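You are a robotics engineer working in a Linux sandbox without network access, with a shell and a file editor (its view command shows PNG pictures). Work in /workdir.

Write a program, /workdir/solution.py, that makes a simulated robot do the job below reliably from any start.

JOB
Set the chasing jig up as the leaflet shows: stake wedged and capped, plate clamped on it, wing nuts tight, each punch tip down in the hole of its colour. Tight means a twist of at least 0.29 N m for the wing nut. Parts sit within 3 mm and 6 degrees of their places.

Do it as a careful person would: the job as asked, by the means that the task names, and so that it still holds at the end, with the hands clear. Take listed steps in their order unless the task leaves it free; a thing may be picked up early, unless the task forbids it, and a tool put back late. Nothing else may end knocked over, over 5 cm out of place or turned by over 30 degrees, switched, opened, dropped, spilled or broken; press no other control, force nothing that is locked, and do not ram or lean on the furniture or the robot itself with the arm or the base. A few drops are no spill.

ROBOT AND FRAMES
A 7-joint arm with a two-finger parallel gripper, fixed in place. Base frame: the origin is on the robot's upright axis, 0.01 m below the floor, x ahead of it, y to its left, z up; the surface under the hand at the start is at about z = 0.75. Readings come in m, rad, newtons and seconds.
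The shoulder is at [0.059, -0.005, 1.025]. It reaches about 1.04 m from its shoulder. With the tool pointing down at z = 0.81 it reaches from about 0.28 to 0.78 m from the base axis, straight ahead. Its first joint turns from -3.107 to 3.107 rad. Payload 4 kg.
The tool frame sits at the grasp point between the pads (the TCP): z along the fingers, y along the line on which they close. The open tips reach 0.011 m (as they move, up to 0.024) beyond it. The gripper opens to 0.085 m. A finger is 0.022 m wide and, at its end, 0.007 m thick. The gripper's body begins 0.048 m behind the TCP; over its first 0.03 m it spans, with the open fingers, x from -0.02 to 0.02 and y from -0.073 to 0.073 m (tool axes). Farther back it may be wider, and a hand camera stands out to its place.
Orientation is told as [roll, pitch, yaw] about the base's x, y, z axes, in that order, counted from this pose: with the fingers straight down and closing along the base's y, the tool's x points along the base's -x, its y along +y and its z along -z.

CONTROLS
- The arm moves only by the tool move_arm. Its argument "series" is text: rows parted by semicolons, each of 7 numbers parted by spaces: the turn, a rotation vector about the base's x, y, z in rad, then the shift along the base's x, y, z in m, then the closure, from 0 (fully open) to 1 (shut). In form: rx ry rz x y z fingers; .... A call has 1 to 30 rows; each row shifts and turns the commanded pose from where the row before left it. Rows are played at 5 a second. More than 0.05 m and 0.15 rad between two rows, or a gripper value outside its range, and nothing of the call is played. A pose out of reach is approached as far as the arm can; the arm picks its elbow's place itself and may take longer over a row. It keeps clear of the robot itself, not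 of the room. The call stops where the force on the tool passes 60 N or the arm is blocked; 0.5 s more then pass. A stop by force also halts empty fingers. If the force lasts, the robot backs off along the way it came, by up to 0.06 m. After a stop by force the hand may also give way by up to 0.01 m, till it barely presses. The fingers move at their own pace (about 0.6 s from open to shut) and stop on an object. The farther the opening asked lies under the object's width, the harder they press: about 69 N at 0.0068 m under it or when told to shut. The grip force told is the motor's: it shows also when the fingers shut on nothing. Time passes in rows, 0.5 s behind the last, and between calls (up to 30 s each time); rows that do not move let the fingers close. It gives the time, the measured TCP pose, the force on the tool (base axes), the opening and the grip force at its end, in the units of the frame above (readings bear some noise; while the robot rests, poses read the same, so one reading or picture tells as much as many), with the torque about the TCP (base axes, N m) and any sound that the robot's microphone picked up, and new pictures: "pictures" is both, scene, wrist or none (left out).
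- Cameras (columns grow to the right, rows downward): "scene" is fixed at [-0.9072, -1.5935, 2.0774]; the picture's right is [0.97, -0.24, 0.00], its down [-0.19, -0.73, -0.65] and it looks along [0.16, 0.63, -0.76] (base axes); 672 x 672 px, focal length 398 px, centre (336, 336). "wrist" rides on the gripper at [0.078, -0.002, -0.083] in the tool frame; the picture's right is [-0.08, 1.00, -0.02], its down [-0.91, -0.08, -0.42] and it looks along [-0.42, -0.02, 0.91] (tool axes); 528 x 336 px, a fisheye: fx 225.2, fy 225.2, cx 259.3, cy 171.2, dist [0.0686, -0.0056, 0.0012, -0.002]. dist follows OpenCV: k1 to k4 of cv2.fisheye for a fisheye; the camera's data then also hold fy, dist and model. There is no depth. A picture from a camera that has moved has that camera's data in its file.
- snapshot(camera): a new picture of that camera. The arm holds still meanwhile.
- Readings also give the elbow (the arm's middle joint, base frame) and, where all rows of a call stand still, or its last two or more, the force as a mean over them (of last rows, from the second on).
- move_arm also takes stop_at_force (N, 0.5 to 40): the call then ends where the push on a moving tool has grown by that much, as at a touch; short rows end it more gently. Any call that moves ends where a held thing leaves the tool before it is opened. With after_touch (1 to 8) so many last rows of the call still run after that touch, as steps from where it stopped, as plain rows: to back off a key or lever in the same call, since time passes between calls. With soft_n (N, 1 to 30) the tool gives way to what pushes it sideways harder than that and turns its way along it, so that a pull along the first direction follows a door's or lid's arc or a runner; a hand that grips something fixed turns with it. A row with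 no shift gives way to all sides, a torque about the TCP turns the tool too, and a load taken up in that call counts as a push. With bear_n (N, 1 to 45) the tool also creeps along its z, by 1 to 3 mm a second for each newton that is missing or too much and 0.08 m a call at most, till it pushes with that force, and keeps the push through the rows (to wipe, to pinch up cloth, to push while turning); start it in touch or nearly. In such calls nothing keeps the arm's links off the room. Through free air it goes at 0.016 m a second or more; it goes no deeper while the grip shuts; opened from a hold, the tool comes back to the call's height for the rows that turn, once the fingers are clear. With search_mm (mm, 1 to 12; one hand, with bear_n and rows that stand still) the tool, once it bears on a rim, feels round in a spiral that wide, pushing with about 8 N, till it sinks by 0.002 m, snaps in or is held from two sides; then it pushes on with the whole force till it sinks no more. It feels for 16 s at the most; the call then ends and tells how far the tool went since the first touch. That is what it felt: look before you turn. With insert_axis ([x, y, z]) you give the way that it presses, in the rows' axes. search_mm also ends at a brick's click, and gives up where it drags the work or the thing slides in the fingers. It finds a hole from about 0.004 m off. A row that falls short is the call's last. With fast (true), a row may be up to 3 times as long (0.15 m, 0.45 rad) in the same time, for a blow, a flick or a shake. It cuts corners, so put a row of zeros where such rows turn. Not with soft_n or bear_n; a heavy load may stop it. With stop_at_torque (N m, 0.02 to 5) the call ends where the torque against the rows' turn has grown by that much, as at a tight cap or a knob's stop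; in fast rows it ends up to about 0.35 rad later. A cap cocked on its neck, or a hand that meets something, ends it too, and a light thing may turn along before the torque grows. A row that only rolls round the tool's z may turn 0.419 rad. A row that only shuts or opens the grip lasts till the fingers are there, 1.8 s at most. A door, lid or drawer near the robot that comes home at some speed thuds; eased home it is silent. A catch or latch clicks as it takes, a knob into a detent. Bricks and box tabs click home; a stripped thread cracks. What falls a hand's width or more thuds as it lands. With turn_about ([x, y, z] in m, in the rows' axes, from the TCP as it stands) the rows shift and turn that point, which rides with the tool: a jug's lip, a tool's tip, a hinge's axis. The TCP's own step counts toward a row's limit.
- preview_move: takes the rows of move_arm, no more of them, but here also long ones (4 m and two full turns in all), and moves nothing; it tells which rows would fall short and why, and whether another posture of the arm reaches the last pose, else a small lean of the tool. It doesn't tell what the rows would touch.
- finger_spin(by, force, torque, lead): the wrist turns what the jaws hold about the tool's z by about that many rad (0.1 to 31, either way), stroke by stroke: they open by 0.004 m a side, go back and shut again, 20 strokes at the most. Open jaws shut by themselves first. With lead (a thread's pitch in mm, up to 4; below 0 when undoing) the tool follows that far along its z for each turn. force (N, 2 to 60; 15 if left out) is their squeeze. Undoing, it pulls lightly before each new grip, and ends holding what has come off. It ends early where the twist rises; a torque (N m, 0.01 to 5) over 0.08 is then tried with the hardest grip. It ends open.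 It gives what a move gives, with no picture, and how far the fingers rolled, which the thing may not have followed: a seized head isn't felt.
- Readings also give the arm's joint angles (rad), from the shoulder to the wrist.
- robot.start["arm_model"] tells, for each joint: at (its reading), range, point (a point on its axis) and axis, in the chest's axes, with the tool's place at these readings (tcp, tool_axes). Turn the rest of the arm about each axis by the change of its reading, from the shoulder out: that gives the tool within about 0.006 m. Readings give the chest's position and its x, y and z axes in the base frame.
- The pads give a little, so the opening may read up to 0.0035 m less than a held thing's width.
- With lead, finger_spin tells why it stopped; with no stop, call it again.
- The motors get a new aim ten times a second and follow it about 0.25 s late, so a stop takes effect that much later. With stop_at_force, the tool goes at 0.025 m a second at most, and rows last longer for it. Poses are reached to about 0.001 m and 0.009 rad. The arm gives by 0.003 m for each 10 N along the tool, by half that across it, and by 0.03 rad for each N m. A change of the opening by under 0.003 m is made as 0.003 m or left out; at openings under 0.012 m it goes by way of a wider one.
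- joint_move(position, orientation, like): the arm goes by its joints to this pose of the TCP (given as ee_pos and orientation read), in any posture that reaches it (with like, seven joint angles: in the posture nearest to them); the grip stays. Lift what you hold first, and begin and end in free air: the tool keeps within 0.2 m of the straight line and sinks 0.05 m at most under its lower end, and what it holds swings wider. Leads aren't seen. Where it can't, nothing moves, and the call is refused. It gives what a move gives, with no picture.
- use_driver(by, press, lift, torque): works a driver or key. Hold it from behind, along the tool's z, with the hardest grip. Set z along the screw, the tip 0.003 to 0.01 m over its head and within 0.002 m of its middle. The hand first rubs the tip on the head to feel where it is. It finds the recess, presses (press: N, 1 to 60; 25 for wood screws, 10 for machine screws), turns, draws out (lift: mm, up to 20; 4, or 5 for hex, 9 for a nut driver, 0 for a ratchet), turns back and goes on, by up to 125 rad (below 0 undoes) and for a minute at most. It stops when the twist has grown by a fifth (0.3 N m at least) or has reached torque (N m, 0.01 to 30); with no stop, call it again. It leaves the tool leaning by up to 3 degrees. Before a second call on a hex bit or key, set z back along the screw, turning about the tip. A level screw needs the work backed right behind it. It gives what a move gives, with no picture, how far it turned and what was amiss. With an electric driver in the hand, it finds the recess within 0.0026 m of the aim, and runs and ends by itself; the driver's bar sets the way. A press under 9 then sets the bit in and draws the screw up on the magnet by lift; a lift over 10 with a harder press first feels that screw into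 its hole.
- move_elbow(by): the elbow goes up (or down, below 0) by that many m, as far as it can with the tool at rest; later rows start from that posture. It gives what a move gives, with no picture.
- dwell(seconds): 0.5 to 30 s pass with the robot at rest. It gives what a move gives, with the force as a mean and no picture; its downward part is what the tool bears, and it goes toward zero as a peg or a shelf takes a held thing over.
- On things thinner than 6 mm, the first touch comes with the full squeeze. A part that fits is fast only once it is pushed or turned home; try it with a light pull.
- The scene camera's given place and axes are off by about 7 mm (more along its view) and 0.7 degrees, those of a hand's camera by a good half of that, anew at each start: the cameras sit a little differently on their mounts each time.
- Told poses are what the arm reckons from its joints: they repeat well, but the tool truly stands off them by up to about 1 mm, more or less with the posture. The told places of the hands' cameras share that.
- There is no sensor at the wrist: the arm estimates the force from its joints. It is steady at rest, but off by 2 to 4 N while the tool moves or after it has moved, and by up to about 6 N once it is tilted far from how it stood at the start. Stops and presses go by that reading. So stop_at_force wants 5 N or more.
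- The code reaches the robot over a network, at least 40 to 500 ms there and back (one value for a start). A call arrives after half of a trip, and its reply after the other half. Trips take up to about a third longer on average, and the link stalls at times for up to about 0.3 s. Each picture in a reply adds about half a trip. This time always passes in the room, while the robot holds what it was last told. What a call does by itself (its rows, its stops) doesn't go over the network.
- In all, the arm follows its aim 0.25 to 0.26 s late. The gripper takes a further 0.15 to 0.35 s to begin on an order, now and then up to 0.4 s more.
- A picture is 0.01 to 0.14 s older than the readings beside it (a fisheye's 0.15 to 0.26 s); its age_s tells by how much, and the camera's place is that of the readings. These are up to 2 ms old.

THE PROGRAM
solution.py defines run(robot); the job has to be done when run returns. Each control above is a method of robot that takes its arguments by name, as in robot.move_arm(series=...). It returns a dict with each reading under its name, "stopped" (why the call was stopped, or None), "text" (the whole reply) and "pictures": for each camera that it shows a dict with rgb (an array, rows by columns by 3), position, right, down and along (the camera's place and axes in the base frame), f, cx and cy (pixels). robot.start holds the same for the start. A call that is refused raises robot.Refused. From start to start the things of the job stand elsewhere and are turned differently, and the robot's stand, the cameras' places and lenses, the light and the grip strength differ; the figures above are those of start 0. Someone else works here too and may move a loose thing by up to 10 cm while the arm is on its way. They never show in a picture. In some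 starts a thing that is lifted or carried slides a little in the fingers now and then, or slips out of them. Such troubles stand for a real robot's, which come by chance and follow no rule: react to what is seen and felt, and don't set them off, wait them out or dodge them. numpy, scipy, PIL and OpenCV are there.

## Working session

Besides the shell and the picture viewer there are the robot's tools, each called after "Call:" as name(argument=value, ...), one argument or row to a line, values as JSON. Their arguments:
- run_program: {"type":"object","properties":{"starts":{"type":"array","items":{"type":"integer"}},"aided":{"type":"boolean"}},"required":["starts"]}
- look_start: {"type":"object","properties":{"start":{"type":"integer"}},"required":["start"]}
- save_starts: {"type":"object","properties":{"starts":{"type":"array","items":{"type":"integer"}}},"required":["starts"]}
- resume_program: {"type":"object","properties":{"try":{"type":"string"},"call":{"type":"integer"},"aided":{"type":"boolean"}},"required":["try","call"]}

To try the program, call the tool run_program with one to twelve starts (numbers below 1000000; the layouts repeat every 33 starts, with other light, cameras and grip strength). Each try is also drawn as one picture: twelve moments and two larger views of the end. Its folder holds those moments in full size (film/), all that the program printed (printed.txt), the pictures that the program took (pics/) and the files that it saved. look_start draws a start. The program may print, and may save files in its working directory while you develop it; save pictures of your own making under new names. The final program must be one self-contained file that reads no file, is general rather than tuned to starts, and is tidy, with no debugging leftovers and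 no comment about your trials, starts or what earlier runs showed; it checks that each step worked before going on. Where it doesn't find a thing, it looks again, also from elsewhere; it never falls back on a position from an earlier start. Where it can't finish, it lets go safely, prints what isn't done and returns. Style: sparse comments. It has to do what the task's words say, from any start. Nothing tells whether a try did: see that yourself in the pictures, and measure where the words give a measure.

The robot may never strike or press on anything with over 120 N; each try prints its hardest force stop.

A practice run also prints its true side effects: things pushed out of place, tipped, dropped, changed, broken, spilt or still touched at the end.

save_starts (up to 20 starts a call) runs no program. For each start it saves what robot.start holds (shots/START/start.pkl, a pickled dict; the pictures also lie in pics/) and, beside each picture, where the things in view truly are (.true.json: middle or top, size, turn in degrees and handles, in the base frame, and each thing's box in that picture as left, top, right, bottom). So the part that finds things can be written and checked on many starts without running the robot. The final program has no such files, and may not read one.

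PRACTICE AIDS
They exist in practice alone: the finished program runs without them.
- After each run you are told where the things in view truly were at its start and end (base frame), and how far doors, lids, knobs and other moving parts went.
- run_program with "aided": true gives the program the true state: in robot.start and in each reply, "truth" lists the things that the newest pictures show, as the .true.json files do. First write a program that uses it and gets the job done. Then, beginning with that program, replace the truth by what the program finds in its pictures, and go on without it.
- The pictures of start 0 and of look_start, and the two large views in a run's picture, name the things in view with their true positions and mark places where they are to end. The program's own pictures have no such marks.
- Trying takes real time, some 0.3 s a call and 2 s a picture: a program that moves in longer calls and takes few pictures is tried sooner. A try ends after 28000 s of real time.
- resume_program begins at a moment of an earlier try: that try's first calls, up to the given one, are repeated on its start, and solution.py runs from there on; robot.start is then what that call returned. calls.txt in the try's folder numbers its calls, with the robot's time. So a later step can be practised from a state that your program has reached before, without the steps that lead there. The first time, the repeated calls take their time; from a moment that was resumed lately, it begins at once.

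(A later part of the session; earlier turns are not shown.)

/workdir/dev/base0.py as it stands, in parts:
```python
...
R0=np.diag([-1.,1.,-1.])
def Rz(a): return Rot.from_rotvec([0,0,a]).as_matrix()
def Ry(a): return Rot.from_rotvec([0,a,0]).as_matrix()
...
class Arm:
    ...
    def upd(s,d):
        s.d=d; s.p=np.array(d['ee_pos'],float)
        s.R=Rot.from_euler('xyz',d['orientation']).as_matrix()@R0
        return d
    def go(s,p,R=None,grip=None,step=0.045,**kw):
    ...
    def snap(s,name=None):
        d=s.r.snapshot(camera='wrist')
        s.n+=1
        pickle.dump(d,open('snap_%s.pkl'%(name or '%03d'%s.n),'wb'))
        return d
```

```bash
cd /workdir; ls runs runs/*5 runs/*5/pics; grep -v "^\[{" runs/003_start5/printed.txt | head -70; cat runs/003_start5/calls.txt | cut -c1-200 | head; cat > dev/mont.py <<'E'
import sys,pickle,glob,numpy as np,cv2
def load(f):
    if f.endswith('pkl'):
        d=pickle.load(open(f,'rb'))
        return d['pictures']['wrist']['rgb'] if 'pictures' in d else d['rgb']
    return cv2.imread(f)[:,:,::-1]
if __name__=='__main__':
    cols=int(sys.argv[1]); sc=float(sys.argv[2]); rot=int(sys.argv[3])
    ims=[]
    for f in sys.argv[4:]:
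        im=load(f)
        if rot: im=im[::-1,::-1]
        im=cv2.resize(np.ascontiguousarray(im),None,fx=sc,fy=sc,interpolation=cv2.INTER_CUBIC)
        cv2.putText(im,f.split('/')[-1][:-4],(4,14),0,0.45,(255,255,0),1)
        ims.append(im)
    while len(ims)%cols: ims.append(ims[0]*0)
    cv2.imwrite('/workdir/pics/m.png',np.vstack([np.hstack(ims[i:i+cols]) for i in range(0,len(ims),cols)])[:,:,::-1])
E
python3 dev/mont.py 2 1.8 1 runs/003_start5/snap_00[1-6].pkl
```

```text
runs:
003_start5

runs/003_start5:
calls.txt
film
film.png
pics
printed.txt
snap_001.pkl
snap_002.pkl
snap_003.pkl
snap_004.pkl
snap_005.pkl
snap_006.pkl
snap_007.pkl
snap_008.pkl
snap_009.pkl
snap_010.pkl
solution.py

runs/003_start5/pics:
000_scene.json
000_scene.png
000_wrist.json
000_wrist.png
002_wrist.json
002_wrist.png
004_wrist.json
004_wrist.png
007_wrist.json
007_wrist.png
009_wrist.json
009_wrist.png
011_wrist.json
011_wrist.png
013_wrist.json
013_wrist.png
016_wrist.json
016_wrist.png
018_wrist.json
018_wrist.png
020_wrist.json
020_wrist.png
023_wrist.json
023_wrist.png
time: 1.7
ee_pos: [0.6303, -0.0919, 1.0598]
orientation: [0.002, -0.548, -0.264]
ft_force: [-1.3, 1.6, 0.7]
torque: [-0.1, 0.0, -0.34]
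finger_gap: 0.0851
grip_force: 0.0
joint angles: [0.771, 0.73, 1.625, 1.646, -1.075, 1.119, -2.431]
elbow: [0.273, 0.1901, 1.3341]
joints allow a turn about the tool's z of: [0.698, -6.283]
chest position: [0.0, -0.0001, 1.0248]
chest axes: [[1.0, 0.0, 0.0], [0.0, 1.0, 0.0], [0.0, 0.0, 1.0]]
taken
dict_keys(['stopped', 'text', 'taken', 'truth', 'pictures'])
time: 3.9
ee_pos: [0.7265, -0.0024, 1.0609]
orientation: [0.002, -0.55, -0.264]
ft_force: [-2.4, 0.7, 0.0]
torque: [0.08, -0.35, -0.1]
finger_gap: 0.0851
grip_force: 0.0
joint angles: [0.74, 0.897, 1.557, 1.309, -1.108, 1.208, -2.766]
elbow: [0.3139, 0.216, 1.282]
joints allow a turn about the tool's z of: [0.349, -6.283]
chest position: [0.0, -0.0001, 1.0248]
chest axes: [[1.0, 0.0, 0.0], [0.0, 1.0, 0.0], [0.0, 0.0, 1.0]]
taken
dict_keys(['stopped', 'text', 'taken', 'truth', 'pictures'])
time: 5.7
ee_pos: [0.6703, -0.2147, 1.0602]
orientation: [-0.004, -0.551, -0.255]
ft_force: [-2.7, 0.5, 0.7]
torque: [0.08, -0.18, -0.18]
finger_gap: 0.0851
grip_force: 0.0
joint angles: [0.349, 0.777, 1.443, 1.412, -1.166, 1.204, -2.307]
elbow: [0.345, 0.0919, 1.3201]
joints allow a turn about the tool's z of: [0.698, -6.283]
chest position: [0.0, -0.0, 1.0248]
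chest axes: [[1.0, 0.0, 0.0], [0.0, 1.0, -0.0001], [0.0, 0.0001, 1.0]]
taken
dict_keys(['stopped', 'text', 'taken', 'truth', 'pictures'])
time: 7.5
ee_pos: [0.6409, -0.2083, 0.979]
orientation: [-0.007, -0.549, -0.262]
ft_force: [-0.6, 0.6, 0.5]
torque: [0.25, -0.02, -0.11]
finger_gap: 0.0851
grip_force: 0.1
joint angles: [0.4, 0.808, 1.389, 1.679, -1.288, 1.033, -2.105]
elbow: [0.3479, 0.11, 1.3111]
joints allow a turn about the tool's z of: [0.873, -6.283]
chest position: [0.0, -0.0001, 1.0248]
chest axes: [[1.0, 0.0, 0.0], [0.0, 1.0, 0.0], [0.0, 0.0, 1.0]]
taken
dict_keys(['stopped', 'text', 'taken', 'truth', 'pictures'])
time: 9.3
ee_pos: [0.6985, 0.0052, 0.9799]
orientation: [-0.005, -0.55, -0.262]
ft_force: [0.4, 0.7, 0.4]
torque: [0.16, 0.13, -0.39]
finger_gap: 0.0851
grip_force: 0.1
joint angles: [0.833, 0.935, 1.492, 1.574, -1.192, 1.011, -2.628]
elbow: [0.2989, 0.246, 1.2691]
joints allow a turn about the tool's z of: [0.524, -6.283]
chest position: [0.0, -0.0001, 1.0248]
chest axes: [[1.0, 0.0, 0.0], [0.0, 1.0, 0.0], [0.0, 0.0, 1.0]]
taken
dict_keys(['stopped', 'text', 'taken', 'truth', 'pictures'])
1 1.7 s move_arm
2 1.8 s snapshot
3 3.9 s move_arm
4 4.0 s snapshot
5 5.7 s move_arm
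6 5.7 s snapshot
7 7.5 s move_arm
8 7.6 s snapshot
9 9.3 s move_arm
10 9.4 s snapshot
```

View /workdir/pics/m.png

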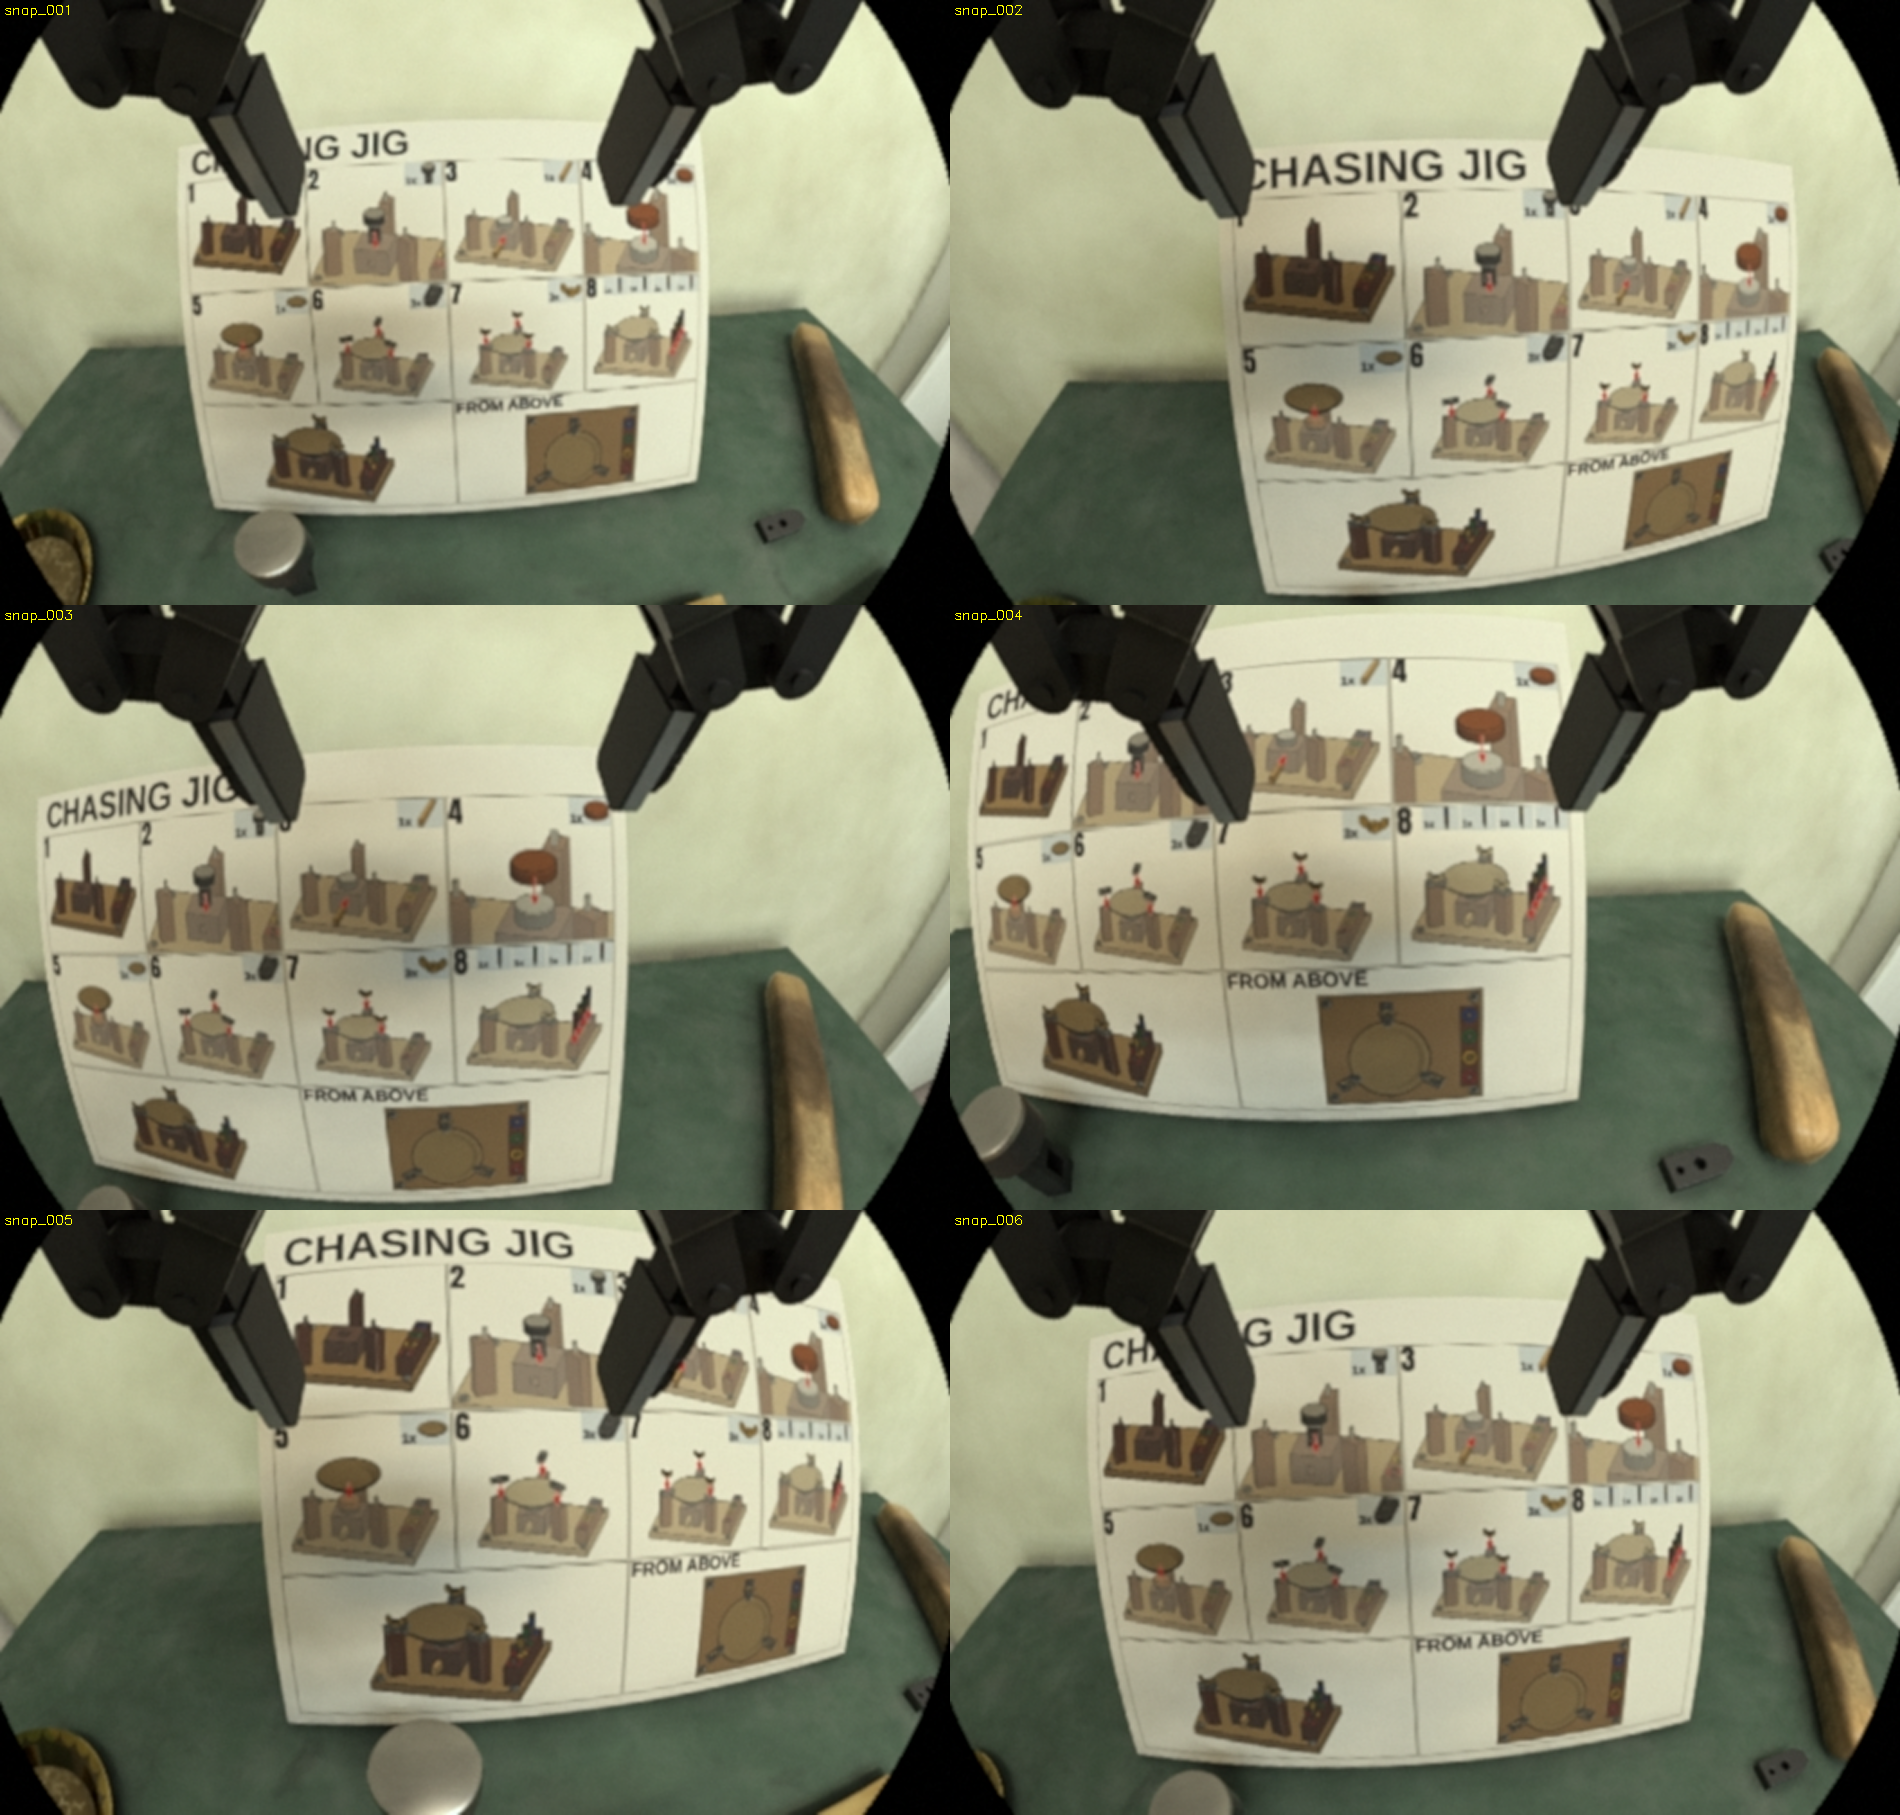

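```bash
cd /workdir; python3 dev/mont.py 2 1.8 1 runs/003_start5/snap_00[7-9].pkl runs/003_start5/snap_010.pkl; ls runs/003_start5/film
```

```text
00_0s.png
01_0s.png
02_6s.png
03_6s.png
04_6s.png
05_11s.png
06_11s.png
07_18s.png
08_18s.png
09_18s.png
10_18s.png
11_18s.png
```

View /workdir/pics/m.png

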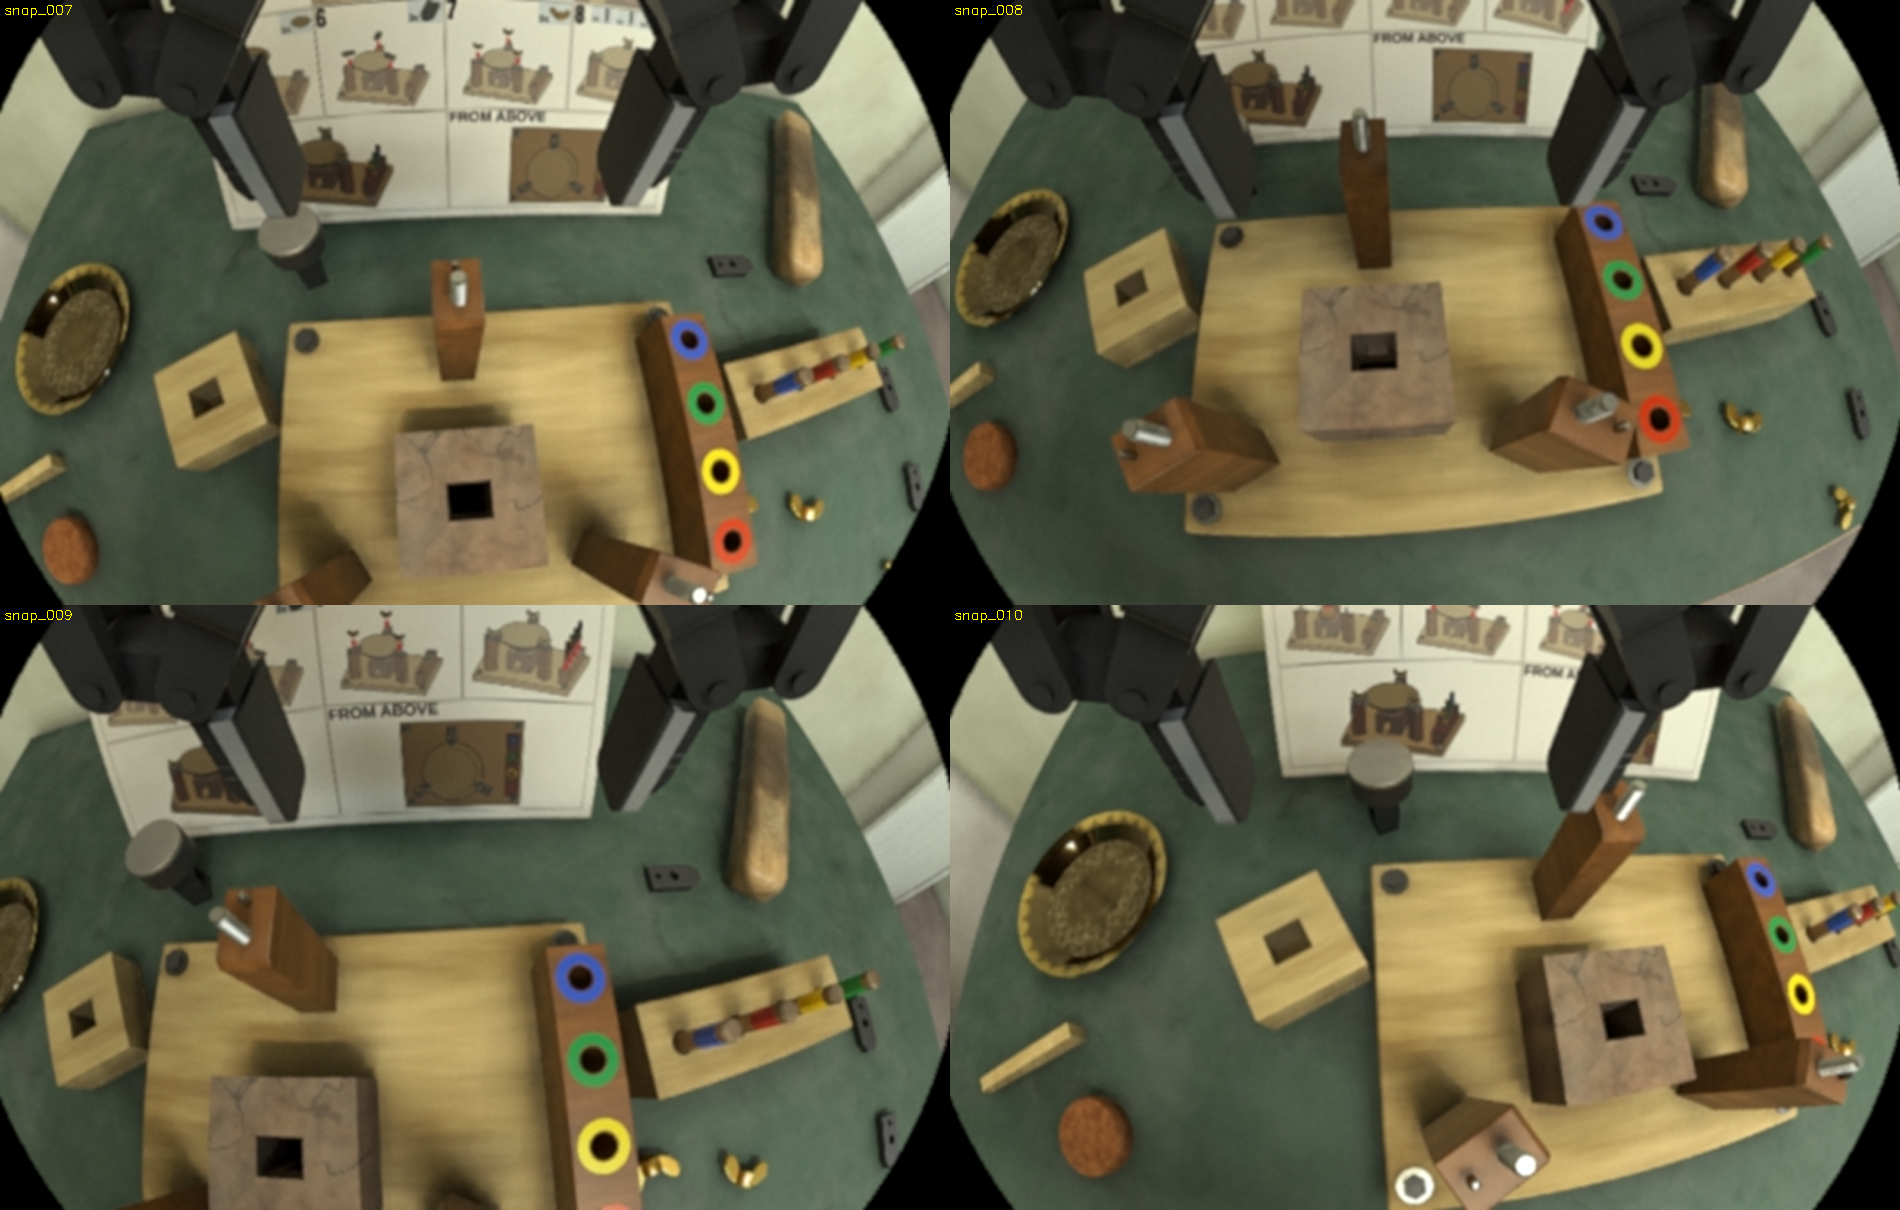

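View /workdir/runs/003_start5/film.png

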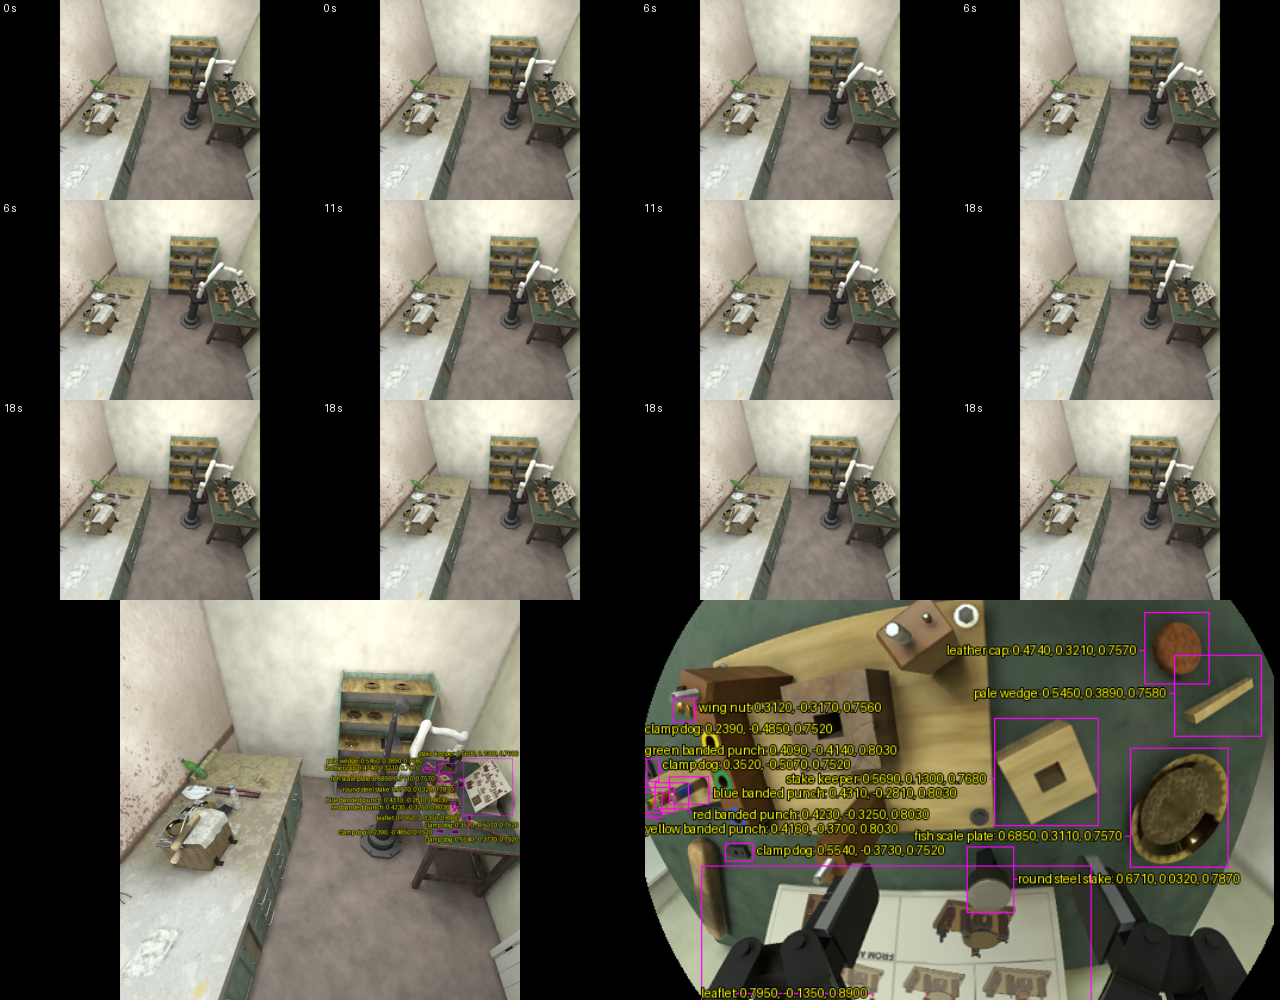

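```bash
cd /workdir; cat > dev/tab2.py <<'E'
import json,pickle,sys,glob,collections,numpy as np
C=collections.defaultdict(collections.Counter); rng=collections.defaultdict(list)
for d in sorted(glob.glob('shots/*'),key=lambda x:int(x.split('/')[1])):
    T={}
    for c in('scene','wrist'):
        for t in json.load(open(f'{d}/pics/000_{c}.true.json'))['things']:
            T[(t['name'],tuple(t['centre']))]=t
    for t in T.values():
        C[t['name']][t['tilt']]+=1
        rng[t['name']].append([*t['size'],np.hypot(*t['centre'][:2]),np.degrees(np.arctan2(t['centre'][1],t['centre'][0])),t['foot_top_z'][0]])
for k in C:
    a=np.array(rng[k]); print(k,dict(C[k])); print('   ',a.min(0).round(3),a.max(0).round(3))
E
python3 dev/tab2.py; python3 -c "
import pickle,numpy as np
from PIL import Image
ims=[pickle.load(open(f'shots/{s}/start.pkl','rb'))['pictures']['wrist']['rgb'] for s in range(12,33)]
Image.fromarray(np.vstack([np.hstack(ims[i*3:i*3+3]) for i in range(7)])).resize((1267,1882)).save('pics/m.png')
from scipy.spatial.transform import Rotation as Rot
for s in range(33):
    st=pickle.load(open(f'shots/{s}/start.pkl','rb')); w=st['pictures']['wrist']
    R=Rot.from_euler('xyz',st['orientation']).as_matrix()@np.diag([-1,1,-1])
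    print(s,(R.T@(w['position']-st['ee_pos'])).round(3),(R.T@w['along']).round(2),(R.T@w['right']).round(2),w['f'],w['cx'],w['cy'])
"
```

```text
round steel stake {0: 33}
    [  0.047   0.047   0.072   0.362 -15.692   0.73 ] [5.4000e-02 5.4000e-02 8.3000e-02 9.0300e-01 8.5165e+01 7.5000e-01]
pale wedge {0: 32}
    [ 0.011  0.116  0.019  0.435 -0.138  0.73 ] [1.3000e-02 1.3400e-01 2.2000e-02 8.9600e-01 9.9972e+01 7.5000e-01]
leather cap {0: 32}
    [ 0.054  0.054  0.017  0.572 -9.675  0.73 ] [6.3000e-02 6.3000e-02 1.9000e-02 8.7800e-01 9.3775e+01 7.5000e-01]
fish scale plate {0: 33}
    [ 0.153  0.149  0.017  0.435 -0.474  0.73 ] [1.7600e-01 1.7100e-01 2.0000e-02 8.2100e-01 8.9581e+01 7.5000e-01]
clamp dog {0: 99}
    [ 4.8000e-02  2.0000e-02  9.0000e-03  2.7800e-01 -7.0035e+01  7.3000e-01] [5.5000e-02 2.4000e-02 1.1000e-02 8.6300e-01 6.7134e+01 7.5000e-01]
red banded punch {0: 33}
    [ 1.1000e-02  1.1000e-02  9.1000e-02  5.0600e-01 -6.2404e+01  7.3600e-01] [1.3000e-02 1.3000e-02 1.0500e-01 7.7200e-01 3.8405e+01 7.5600e-01]
yellow banded punch {0: 33}
    [ 1.1000e-02  1.1000e-02  9.1000e-02  4.9700e-01 -5.1569e+01  7.3600e-01] [1.3000e-02 1.3000e-02 1.0500e-01 7.3300e-01 3.4624e+01 7.5600e-01]
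green banded punch {0: 32}
    [ 1.1000e-02  1.1000e-02  9.1000e-02  4.9000e-01 -5.5069e+01  7.3600e-01] [1.3000e-02 1.3000e-02 1.0500e-01 7.7000e-01 3.0995e+01 7.5600e-01]
blue banded punch {0: 32}
    [ 1.1000e-02  1.1000e-02  9.1000e-02  5.0100e-01 -5.8718e+01  7.3600e-01] [1.3000e-02 1.3000e-02 1.0500e-01 7.5100e-01 3.3956e+01 7.5600e-01]
wing nut {90: 86}
    [ 3.7000e-02  1.5000e-02  2.0000e-02  2.7500e-01 -7.3181e+01  7.3000e-01] [4.3000e-02 1.7000e-02 2.3000e-02 8.6900e-01 5.2846e+01 7.5000e-01]
stake keeper {0: 9}
    [ 0.077  0.077  0.038  0.584 12.87   0.732] [8.6000e-02 8.6000e-02 4.3000e-02 7.2400e-01 6.4334e+01 7.5000e-01]
punch stand {0: 7}
    [  0.171   0.056   0.048   0.516 -46.877   0.732] [ 0.194  0.063  0.055  0.681 29.161  0.748]
leaflet {0: 2}
    [ 0.437  0.201  0.276  0.792 -9.638  0.732] [0.452 0.207 0.286 0.806 3.328 0.747]
0 [ 0.078 -0.001 -0.082] [-0.42 -0.02  0.91] [-0.08  1.   -0.02] 225.2 259.3 171.2
1 [ 0.085  0.005 -0.083] [-0.45  0.02  0.89] [0.07 1.   0.01] 217.7 262.4 170.5
2 [ 0.083  0.003 -0.083] [-0.47 -0.04  0.88] [-0.07  1.    0.  ] 229.9 268.4 172.0
3 [ 0.086  0.007 -0.083] [-0.43  0.03  0.9 ] [-0.08  0.99 -0.07] 217.8 259.0 164.0
4 [ 0.076  0.005 -0.08 ] [-0.45  0.06  0.89] [-0.05  0.99 -0.09] 227.1 249.3 170.5
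5 [ 0.079  0.002 -0.082] [-0.41 -0.05  0.91] [-0.07  1.    0.03] 224.9 269.9 167.4
6 [ 0.078 -0.004 -0.084] [-0.35  0.05  0.93] [ 0.09  1.   -0.02] 227.6 261.8 175.7
7 [ 0.082 -0.004 -0.078] [-0.49  0.03  0.87] [-0.02  1.   -0.05] 222.2 256.0 161.1
8 [ 0.083  0.    -0.081] [-0.47 -0.04  0.88] [-0.07  1.    0.01] 213.1 263.4 173.7
9 [ 0.083  0.005 -0.078] [-0.41 -0.02  0.91] [0.07 1.   0.05] 220.5 273.1 170.5
10 [ 0.076  0.004 -0.08 ] [-0.44 -0.06  0.89] [-0.06  1.    0.04] 235.6 265.4 157.9
11 [ 0.08   0.    -0.078] [-0.44  0.01  0.9 ] [-0.05  1.   -0.04] 219.3 256.5 177.7
12 [ 0.08   0.001 -0.078] [-0.47 -0.05  0.88] [0.03 1.   0.07] 223.1 263.2 159.6
13 [ 0.085  0.003 -0.081] [-0.44  0.02  0.9 ] [0.05 1.   0.  ] 223.1 264.8 166.0
14 [ 0.08   0.002 -0.082] [-0.5   0.    0.87] [-0.04  1.   -0.03] 224.6 261.6 167.6
15 [ 0.081  0.006 -0.08 ] [-0.45 -0.04  0.89] [-0.08  1.   -0.  ] 238.3 267.0 169.6
16 [ 0.085  0.005 -0.082] [-0.48  0.05  0.88] [ 0.05  1.   -0.03] 220.7 256.0 164.9
17 [ 0.079  0.    -0.081] [-0.38 -0.03  0.92] [-0.08  1.    0.  ] 225.8 257.9 166.4
18 [ 0.083 -0.002 -0.08 ] [-0.43  0.02  0.9 ] [0.07 1.   0.01] 217.1 273.0 157.9
19 [ 0.079 -0.001 -0.081] [-0.39  0.    0.92] [0.05 1.   0.02] 214.4 273.7 174.0
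20 [ 0.076 -0.001 -0.079] [-0.47  0.    0.88] [0.08 1.   0.04] 224.3 269.0 172.9
21 [ 0.08   0.004 -0.082] [-0.49  0.03  0.87] [0.08 1.   0.01] 242.1 257.6 165.5
22 [ 0.085 -0.004 -0.081] [-0.38  0.05  0.92] [ 0.03  1.   -0.04] 220.9 257.5 170.9
23 [ 0.084 -0.003 -0.082] [-0.36  0.07  0.93] [ 0.02  1.   -0.07] 206.7 257.8 166.6
24 [ 0.079 -0.005 -0.083] [-0.38 -0.03  0.92] [-0.01  1.    0.03] 211.5 256.7 167.6
25 [ 0.074  0.007 -0.078] [-0.42  0.07  0.91] [-0.05  0.99 -0.1 ] 222.5 260.5 164.5
26 [ 0.078 -0.001 -0.08 ] [-0.44  0.05  0.89] [ 0.08  1.   -0.02] 223.4 252.2 168.6
27 [ 0.077 -0.002 -0.082] [-0.47 -0.04  0.88] [-0.07  1.    0.  ] 226.5 251.0 166.8
28 [ 0.074 -0.001 -0.077] [-0.49 -0.02  0.87] [0.05 1.   0.05] 226.3 256.4 161.8
29 [ 0.08  -0.001 -0.077] [-0.5  -0.03  0.87] [-0.04  1.    0.02] 226.6 264.6 162.7
30 [ 0.075 -0.    -0.079] [-0.49  0.02  0.87] [0.07 1.   0.01] 215.8 265.3 177.6
31 [ 0.083  0.007 -0.08 ] [-0.48 -0.01  0.88] [-0.07  1.   -0.03] 216.5 273.0 162.1
32 [ 0.075 -0.003 -0.078] [-0.41 -0.07  0.91] [0.01 1.   0.08] 241.7 258.5 174.0
```

View /workdir/pics/m.png

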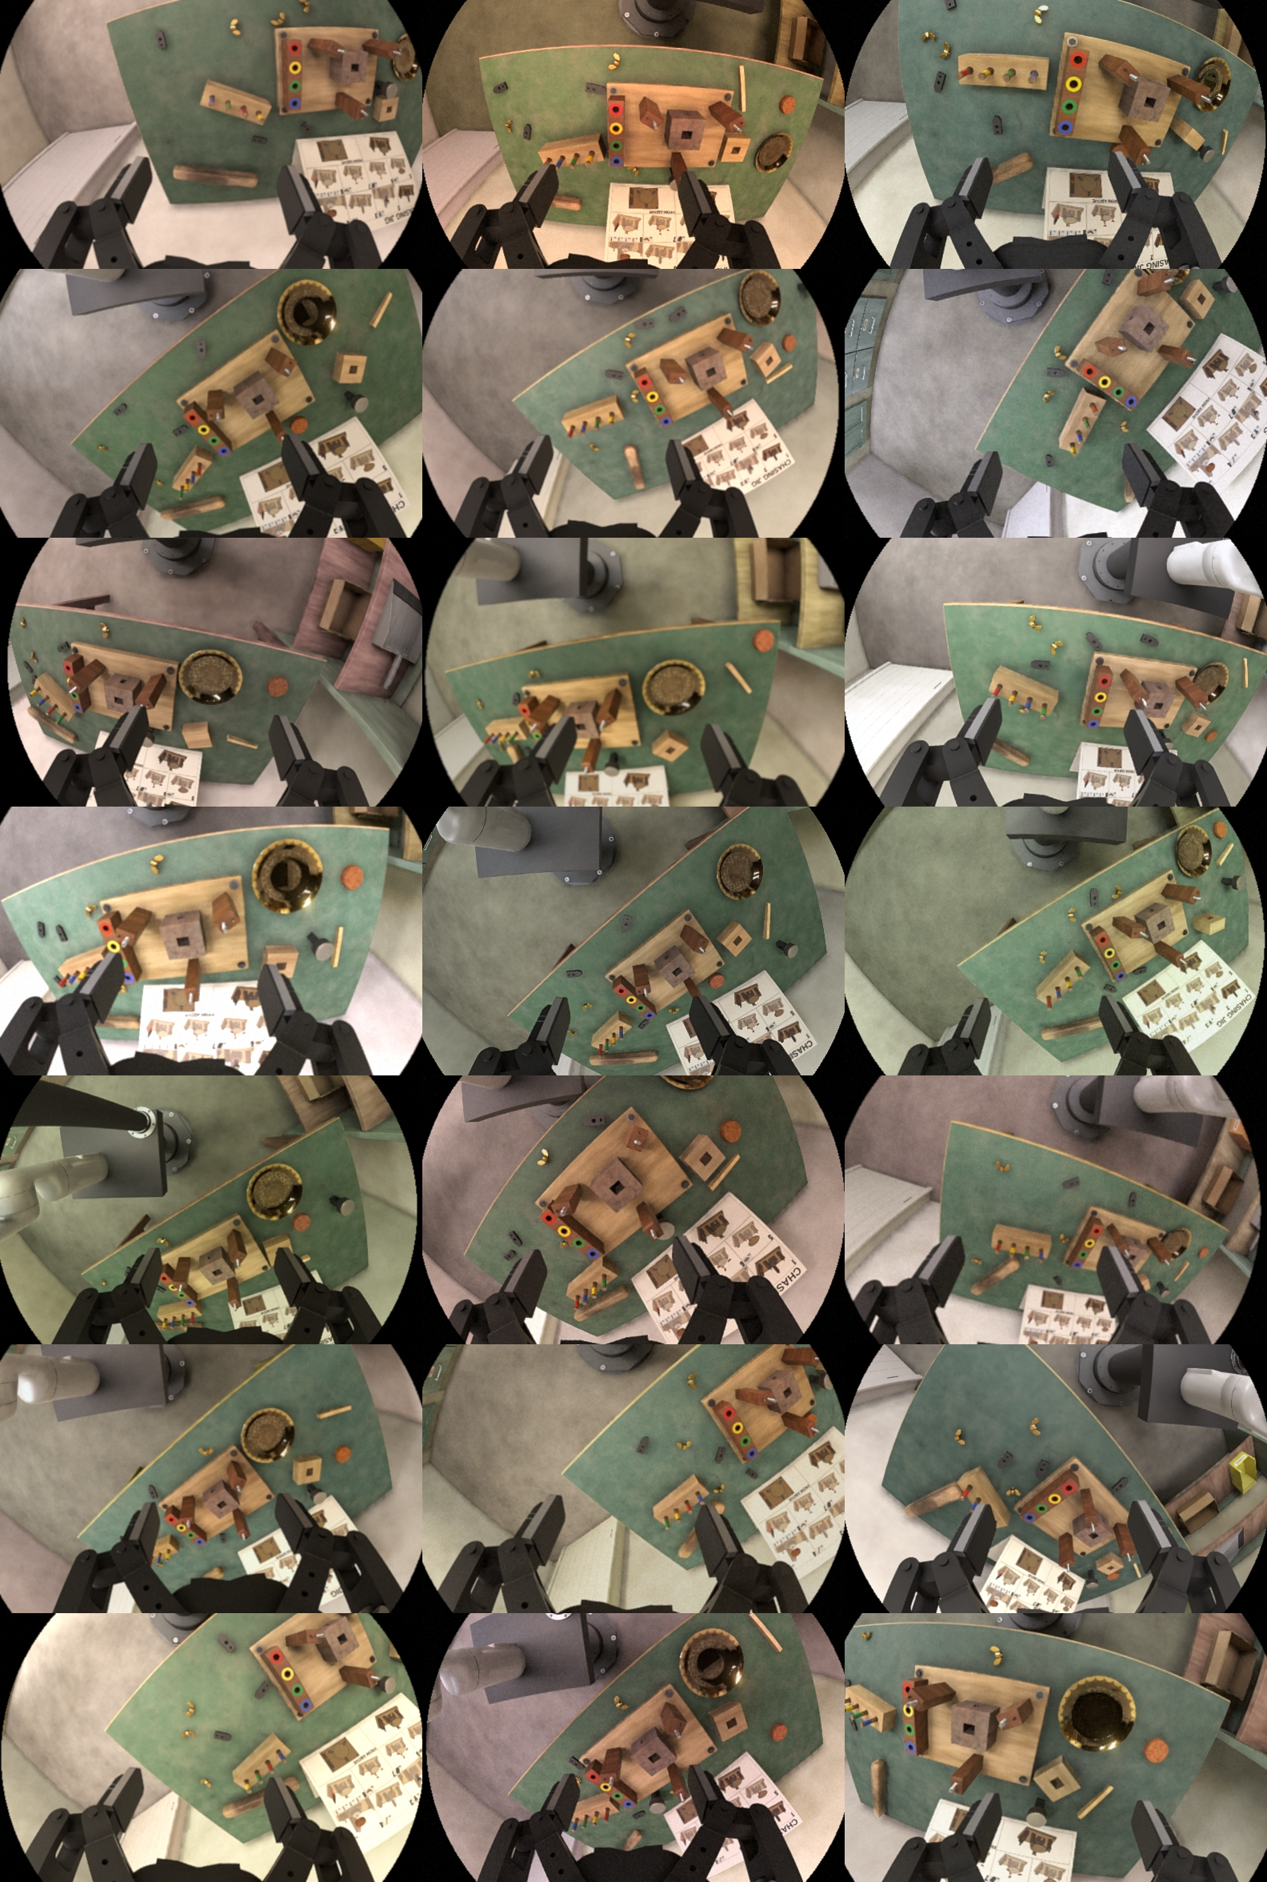

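```bash
cd /workdir; cat >> dev/base0.py <<'E'
class Cam:
    def __init__(s,w):
        s.rgb=w['rgb']; s.p=np.array(w['position'],float)
        M=np.array([w['right'],w['down'],w['along']],float).T
        u,_,vt=np.linalg.svd(M); s.R=u@vt
        s.f=w['f']; s.c=np.array([w['cx'],w['cy']]); s.k=np.array(w['dist'])
    def proj(s,P):
        q=(np.asarray(P,float)-s.p)@s.R
        r=np.hypot(q[...,0],q[...,1])+1e-12; t=np.arctan2(r,q[...,2]); t2=t*t; k=s.k
        d=t*(1+t2*(k[0]+t2*(k[1]+t2*(k[2]+t2*k[3]))))
        return q[...,:2]*(s.f*d/r)[...,None]+s.c
    def ray(s,uv):
        m=(np.asarray(uv,float)-s.c)/s.f; d=np.linalg.norm(m,axis=-1)+1e-12; t=d.copy(); k=s.k
        for _ in range(8):
            t2=t*t; t=d/(1+t2*(k[0]+t2*(k[1]+t2*(k[2]+t2*k[3]))))
        return np.concatenate([m*(np.sin(t)/d)[...,None],np.cos(t)[...,None]],-1)@s.R.T
    def at(s,uv,z):
        r=s.ray(uv); return s.p+r*((z-s.p[2])/r[...,2])[...,None]
def look(a,target,yaw,pitch,dist,off=0.0,name=None,via=None):
    R=Rz(np.radians(yaw))@Ry(-np.radians(pitch))@R0
    ang=0.46-off
    cam=np.array(target)-R@np.array([-np.sin(ang),0,np.cos(ang)])*dist
    p=cam-R@np.array([0.079,0,-0.081])
    if via:
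        a.go([a.p[0],a.p[1],max(via,a.p[2])]); a.jgo([p[0],p[1],max(via,p[2])],R)
    a.go(p,R)
    if np.linalg.norm(a.p-p)>0.005: print('short',name,a.p-p)
    return a.snap(name)
def jgo(a,p,R):
    o=Rot.from_matrix(R@R0.T).as_euler('xyz')
    try: a.upd(a.r.joint_move(position=[float(x) for x in p],orientation=[float(x) for x in o]))
    except a.r.Refused as e: print('refused',e); a.go(p,R)
Arm.jgo=jgo
E
python3 -c "
import sys; sys.path.insert(0,'dev')
from base0 import *
c=Cam(pickle.load(open('shots/4/start.pkl','rb'))['pictures']['wrist'])
print(c.at([401,129],0.83), c.at([316,103],0.81),c.at([314,181],0.81), c.at([350,232],0.745))
"
cat dev/base0.py > solution.py; cat >> solution.py <<'E'
def run(robot):
    a=Arm(robot)
    J=np.array([0.49,0.13,0.83])
    for i,y in enumerate([0,60,120,180,240,300]):
        look(a,J+[0,-0.03,0],y,0,0.30,0.1,'jig%d'%i,via=1.08); print(a.d['text'])
    look(a,J+[-0.04,0,-0.03],0,30,0.2,0.1,'front0',via=1.05)
    look(a,J+[-0.04,0,-0.03],0,40,0.16,0.2,'front1')
    look(a,J+[0.04,0,-0.03],150,15,0.24,0.1,'back0',via=1.05)
    for i,(y,p) in enumerate([(180,0),(90,30),(-106,30),(-16,35)]):
        look(a,[0.351,-0.173,0.749],y,p,0.135,-0.1,'nut%d'%i,via=0.98)
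    for i,(y,p) in enumerate([(90,0),(90,45),(20,45)]):
        look(a,[0.444,-0.419,0.746],y,p,0.135,-0.1,'dog%d'%i,via=0.95)
    look(a,[0.485,-0.197,0.81],20,45,0.18,0,'punch0',via=0.98)
    for i,(y,p) in enumerate([(110,0),(110,50),(50,45)]):
        look(a,[0.564,0.533,0.751],y,p,0.16,0,'wedge%d'%i,via=1.02)
    for i,(y,p) in enumerate([(60,20),(50,55)]):
        look(a,[0.713,0.476,0.75],y,p,0.16,0,'cap%d'%i,via=0.95)
    for i,(y,p) in enumerate([(180,0),(-90,30),(-70,55)]):
        look(a,[0.392,0.344,0.75],y,p,0.22,0,'plate%d'%i,via=0.98)
    for i,(y,p) in enumerate([(-90,10),(-80,35),(-50,35)]):
        look(a,[0.642,0.143,0.778],y,p,0.2,0.1,'stake%d'%i,via=1.0)
E
```

```text
[0.45924029 0.12067081 0.83      ] [ 0.41688239 -0.03356123  0.81      ] [ 0.55618442 -0.02747397  0.81      ] [0.76392736 0.11690102 0.745     ]
```

Call:
run_program(
  starts=[4],
  aided=true,
)

```text
start 4: the program ran to its end; ended at 182 s after 113 calls; force stops 0; side effects: none; picture: runs/004_start4/film.png
truly, at the start (base frame, m): round steel stake middle [0.642, 0.143, 0.778], turned 40.0 degrees; pale wedge middle [0.564, 0.533, 0.751], turned 111.0 degrees; leather cap middle [0.713, 0.476, 0.75], turned 64.0 degrees; fish scale plate middle [0.392, 0.344, 0.75], turned -87.0 degrees; clamp dog middle [0.391, -0.248, 0.746], turned -92.0 degrees; clamp dog middle [0.444, -0.419, 0.746], turned 107.0 degrees; clamp dog middle [0.429, -0.324, 0.746], turned -168.0 degrees; red banded punch middle [0.486, -0.24, 0.794], turned 153.0 degrees; yellow banded punch middle [0.485, -0.197, 0.794], turned -121.0 degrees; green banded punch middle [0.484, -0.111, 0.794], turned -101.0 degrees; blue banded punch middle [0.485, -0.154, 0.794], turned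 -74.0 degrees; wing nut middle [0.351, -0.173, 0.749], turned -106.0 degrees; wing nut middle [0.579, -0.089, 0.749], turned 122.0 degrees; wing nut middle [0.579, -0.271, 0.749], turned -178.0 degrees; punch stand middle [0.485, -0.175, 0.766], turned -89.0 degrees
truly, at the end (base frame, m): round steel stake middle [0.642, 0.143, 0.778], turned 40.0 degrees; pale wedge middle [0.564, 0.533, 0.751], turned 111.0 degrees; leather cap middle [0.713, 0.476, 0.75], turned 64.0 degrees; fish scale plate middle [0.392, 0.344, 0.75], turned -87.0 degrees; clamp dog middle [0.429, -0.324, 0.746], turned -168.0 degrees; red banded punch middle [0.486, -0.24, 0.794], turned 153.0 degrees; yellow banded punch middle [0.485, -0.197, 0.794], turned -121.0 degrees; green banded punch middle [0.484, -0.111, 0.794], turned -101.0 degrees; blue banded punch middle [0.485, -0.154, 0.794], turned -74.0 degrees; stake keeper middle [0.596, 0.321, 0.76], turned -123.0 degrees; leaflet middle [0.856, 0.182, 0.865], turned -86.0 degrees; punch stand middle [0.485, -0.175, 0.766], turned -89.0 degrees
 [0.0, 0.0, 1.0]]
time: 10.5
ee_pos: [0.4765, 0.077, 1.0286]
orientation: [0.003, 0.0, 1.046]
ft_force: [0.4, 1.4, 1.1]
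torque: [-0.19, 0.04, 0.23]
finger_gap: 0.0851
grip_force: 0.1
joint angles: [0.897, 0.415, 1.054, 1.587, -0.368, 1.358, -1.897]
elbow: [0.1761, 0.131, 1.4084]
joints allow a turn about the tool's z of: [1.745, -5.411]
chest position: [-0.0, 0.0001, 1.0247]
chest axes: [[1.0, 0.0, 0.0], [0.0, 1.0, 0.0], [0.0, 0.0, 1.0]]
time: 15.9
ee_pos: [0.5032, 0.0776, 1.0298]
orientation: [-0.002, -0.004, 2.096]
ft_force: [-0.3, -0.1, 1.6]
torque: [0.01, -0.07, 0.07]
finger_gap: 0.0851
grip_force: 0.0
joint angles: [0.415, 0.36, 0.356, 1.485, -0.131, 1.321, -1.093]
elbow: [0.2001, 0.0552, 1.4179]
joints allow a turn about the tool's z of: [2.793, -5.236]
chest position: [-0.0, 0.0001, 1.0247]
chest axes: [[1.0, 0.0, 0.0001], [0.0, 1.0, 0.0], [-0.0001, 0.0, 1.0]]
time: 21.0
ee_pos: [0.516, 0.0992, 1.0288]
orientation: [-0.005, 0.003, 3.141]
ft_force: [1.2, 1.2, 1.3]
torque: [-0.23, 0.22, 0.16]
finger_gap: 0.0851
grip_force: 0.0
joint angles: [-0.028, 0.419, -0.361, 1.412, 0.145, 1.333, -0.34]
elbow: [0.2291, -0.0099, 1.41]
joints allow a turn about the tool's z of: [2.967, -4.189]
chest position: [-0.0, 0.0001, 1.0247]
chest axes: [[1.0, 0.0, 0.0], [0.0, 1.0, 0.0], [0.0, 0.0, 1.0]]
time: 26.4
ee_pos: [0.5034, 0.123, 1.0298]
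orientation: [0.0, 0.002, -2.093]
ft_force: [0.6, 0.3, 2.3]
torque: [0.07, 0.13, 0.19]
finger_gap: 0.0851
grip_force: 0.0
joint angles: [-0.099, 0.436, -0.564, 1.424, 0.232, 1.346, 0.574]
elbow: [0.233, -0.024, 1.4071]
joints allow a turn about the tool's z of: [4.014, -3.142]
chest position: [-0.0, 0.0001, 1.0247]
chest axes: [[1.0, 0.0, 0.0], [0.0, 1.0, 0.0], [0.0, 0.0, 1.0]]
time: 31.9
ee_pos: [0.476, 0.1226, 1.0295]
orientation: [0.0, -0.002, -1.049]
ft_force: [0.4, 1.1, 1.8]
torque: [-0.14, 0.1, 0.12]
finger_gap: 0.0851
grip_force: 0.1
joint angles: [-0.267, 0.435, -0.829, 1.508, 0.325, 1.342, 1.503]
elbow: [0.2249, -0.0531, 1.4091]
joints allow a turn about the tool's z of: [4.887, -2.269]
chest position: [-0.0, 0.0001, 1.0247]
chest axes: [[1.0, 0.0, 0.0], [0.0, 1.0, 0.0], [0.0, 0.0, 1.0]]
short nut3 [ 6.38094494e-05 -6.31288926e-04  1.60675870e-01]
refused it found no way there; nothing moved
short dog1 [-0.0009      0.00754812  0.10964246]
refused it found no way there; nothing moved
short wedge0 [-0.00307468 -0.00808776  0.0201316 ]
short cap1 [0.00290169 0.00183545 0.0087997 ]
refused it found no way there; nothing moved
```

```bash
cd /workdir; r=runs/004_start4; python3 dev/mont.py 3 1.2 1 $r/snap_jig{0,1,3}.pkl $r/snap_{front,back}*.pkl  $r/snap_nut*.pkl $r/snap_dog*.pkl $r/snap_punch0.pkl; cp pics/m.png pics/m1.png;  python3 dev/mont.py 3 1.2 1 $r/snap_{wedge,cap,plate,stake}*.pkl
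```

```text
(no output)
```

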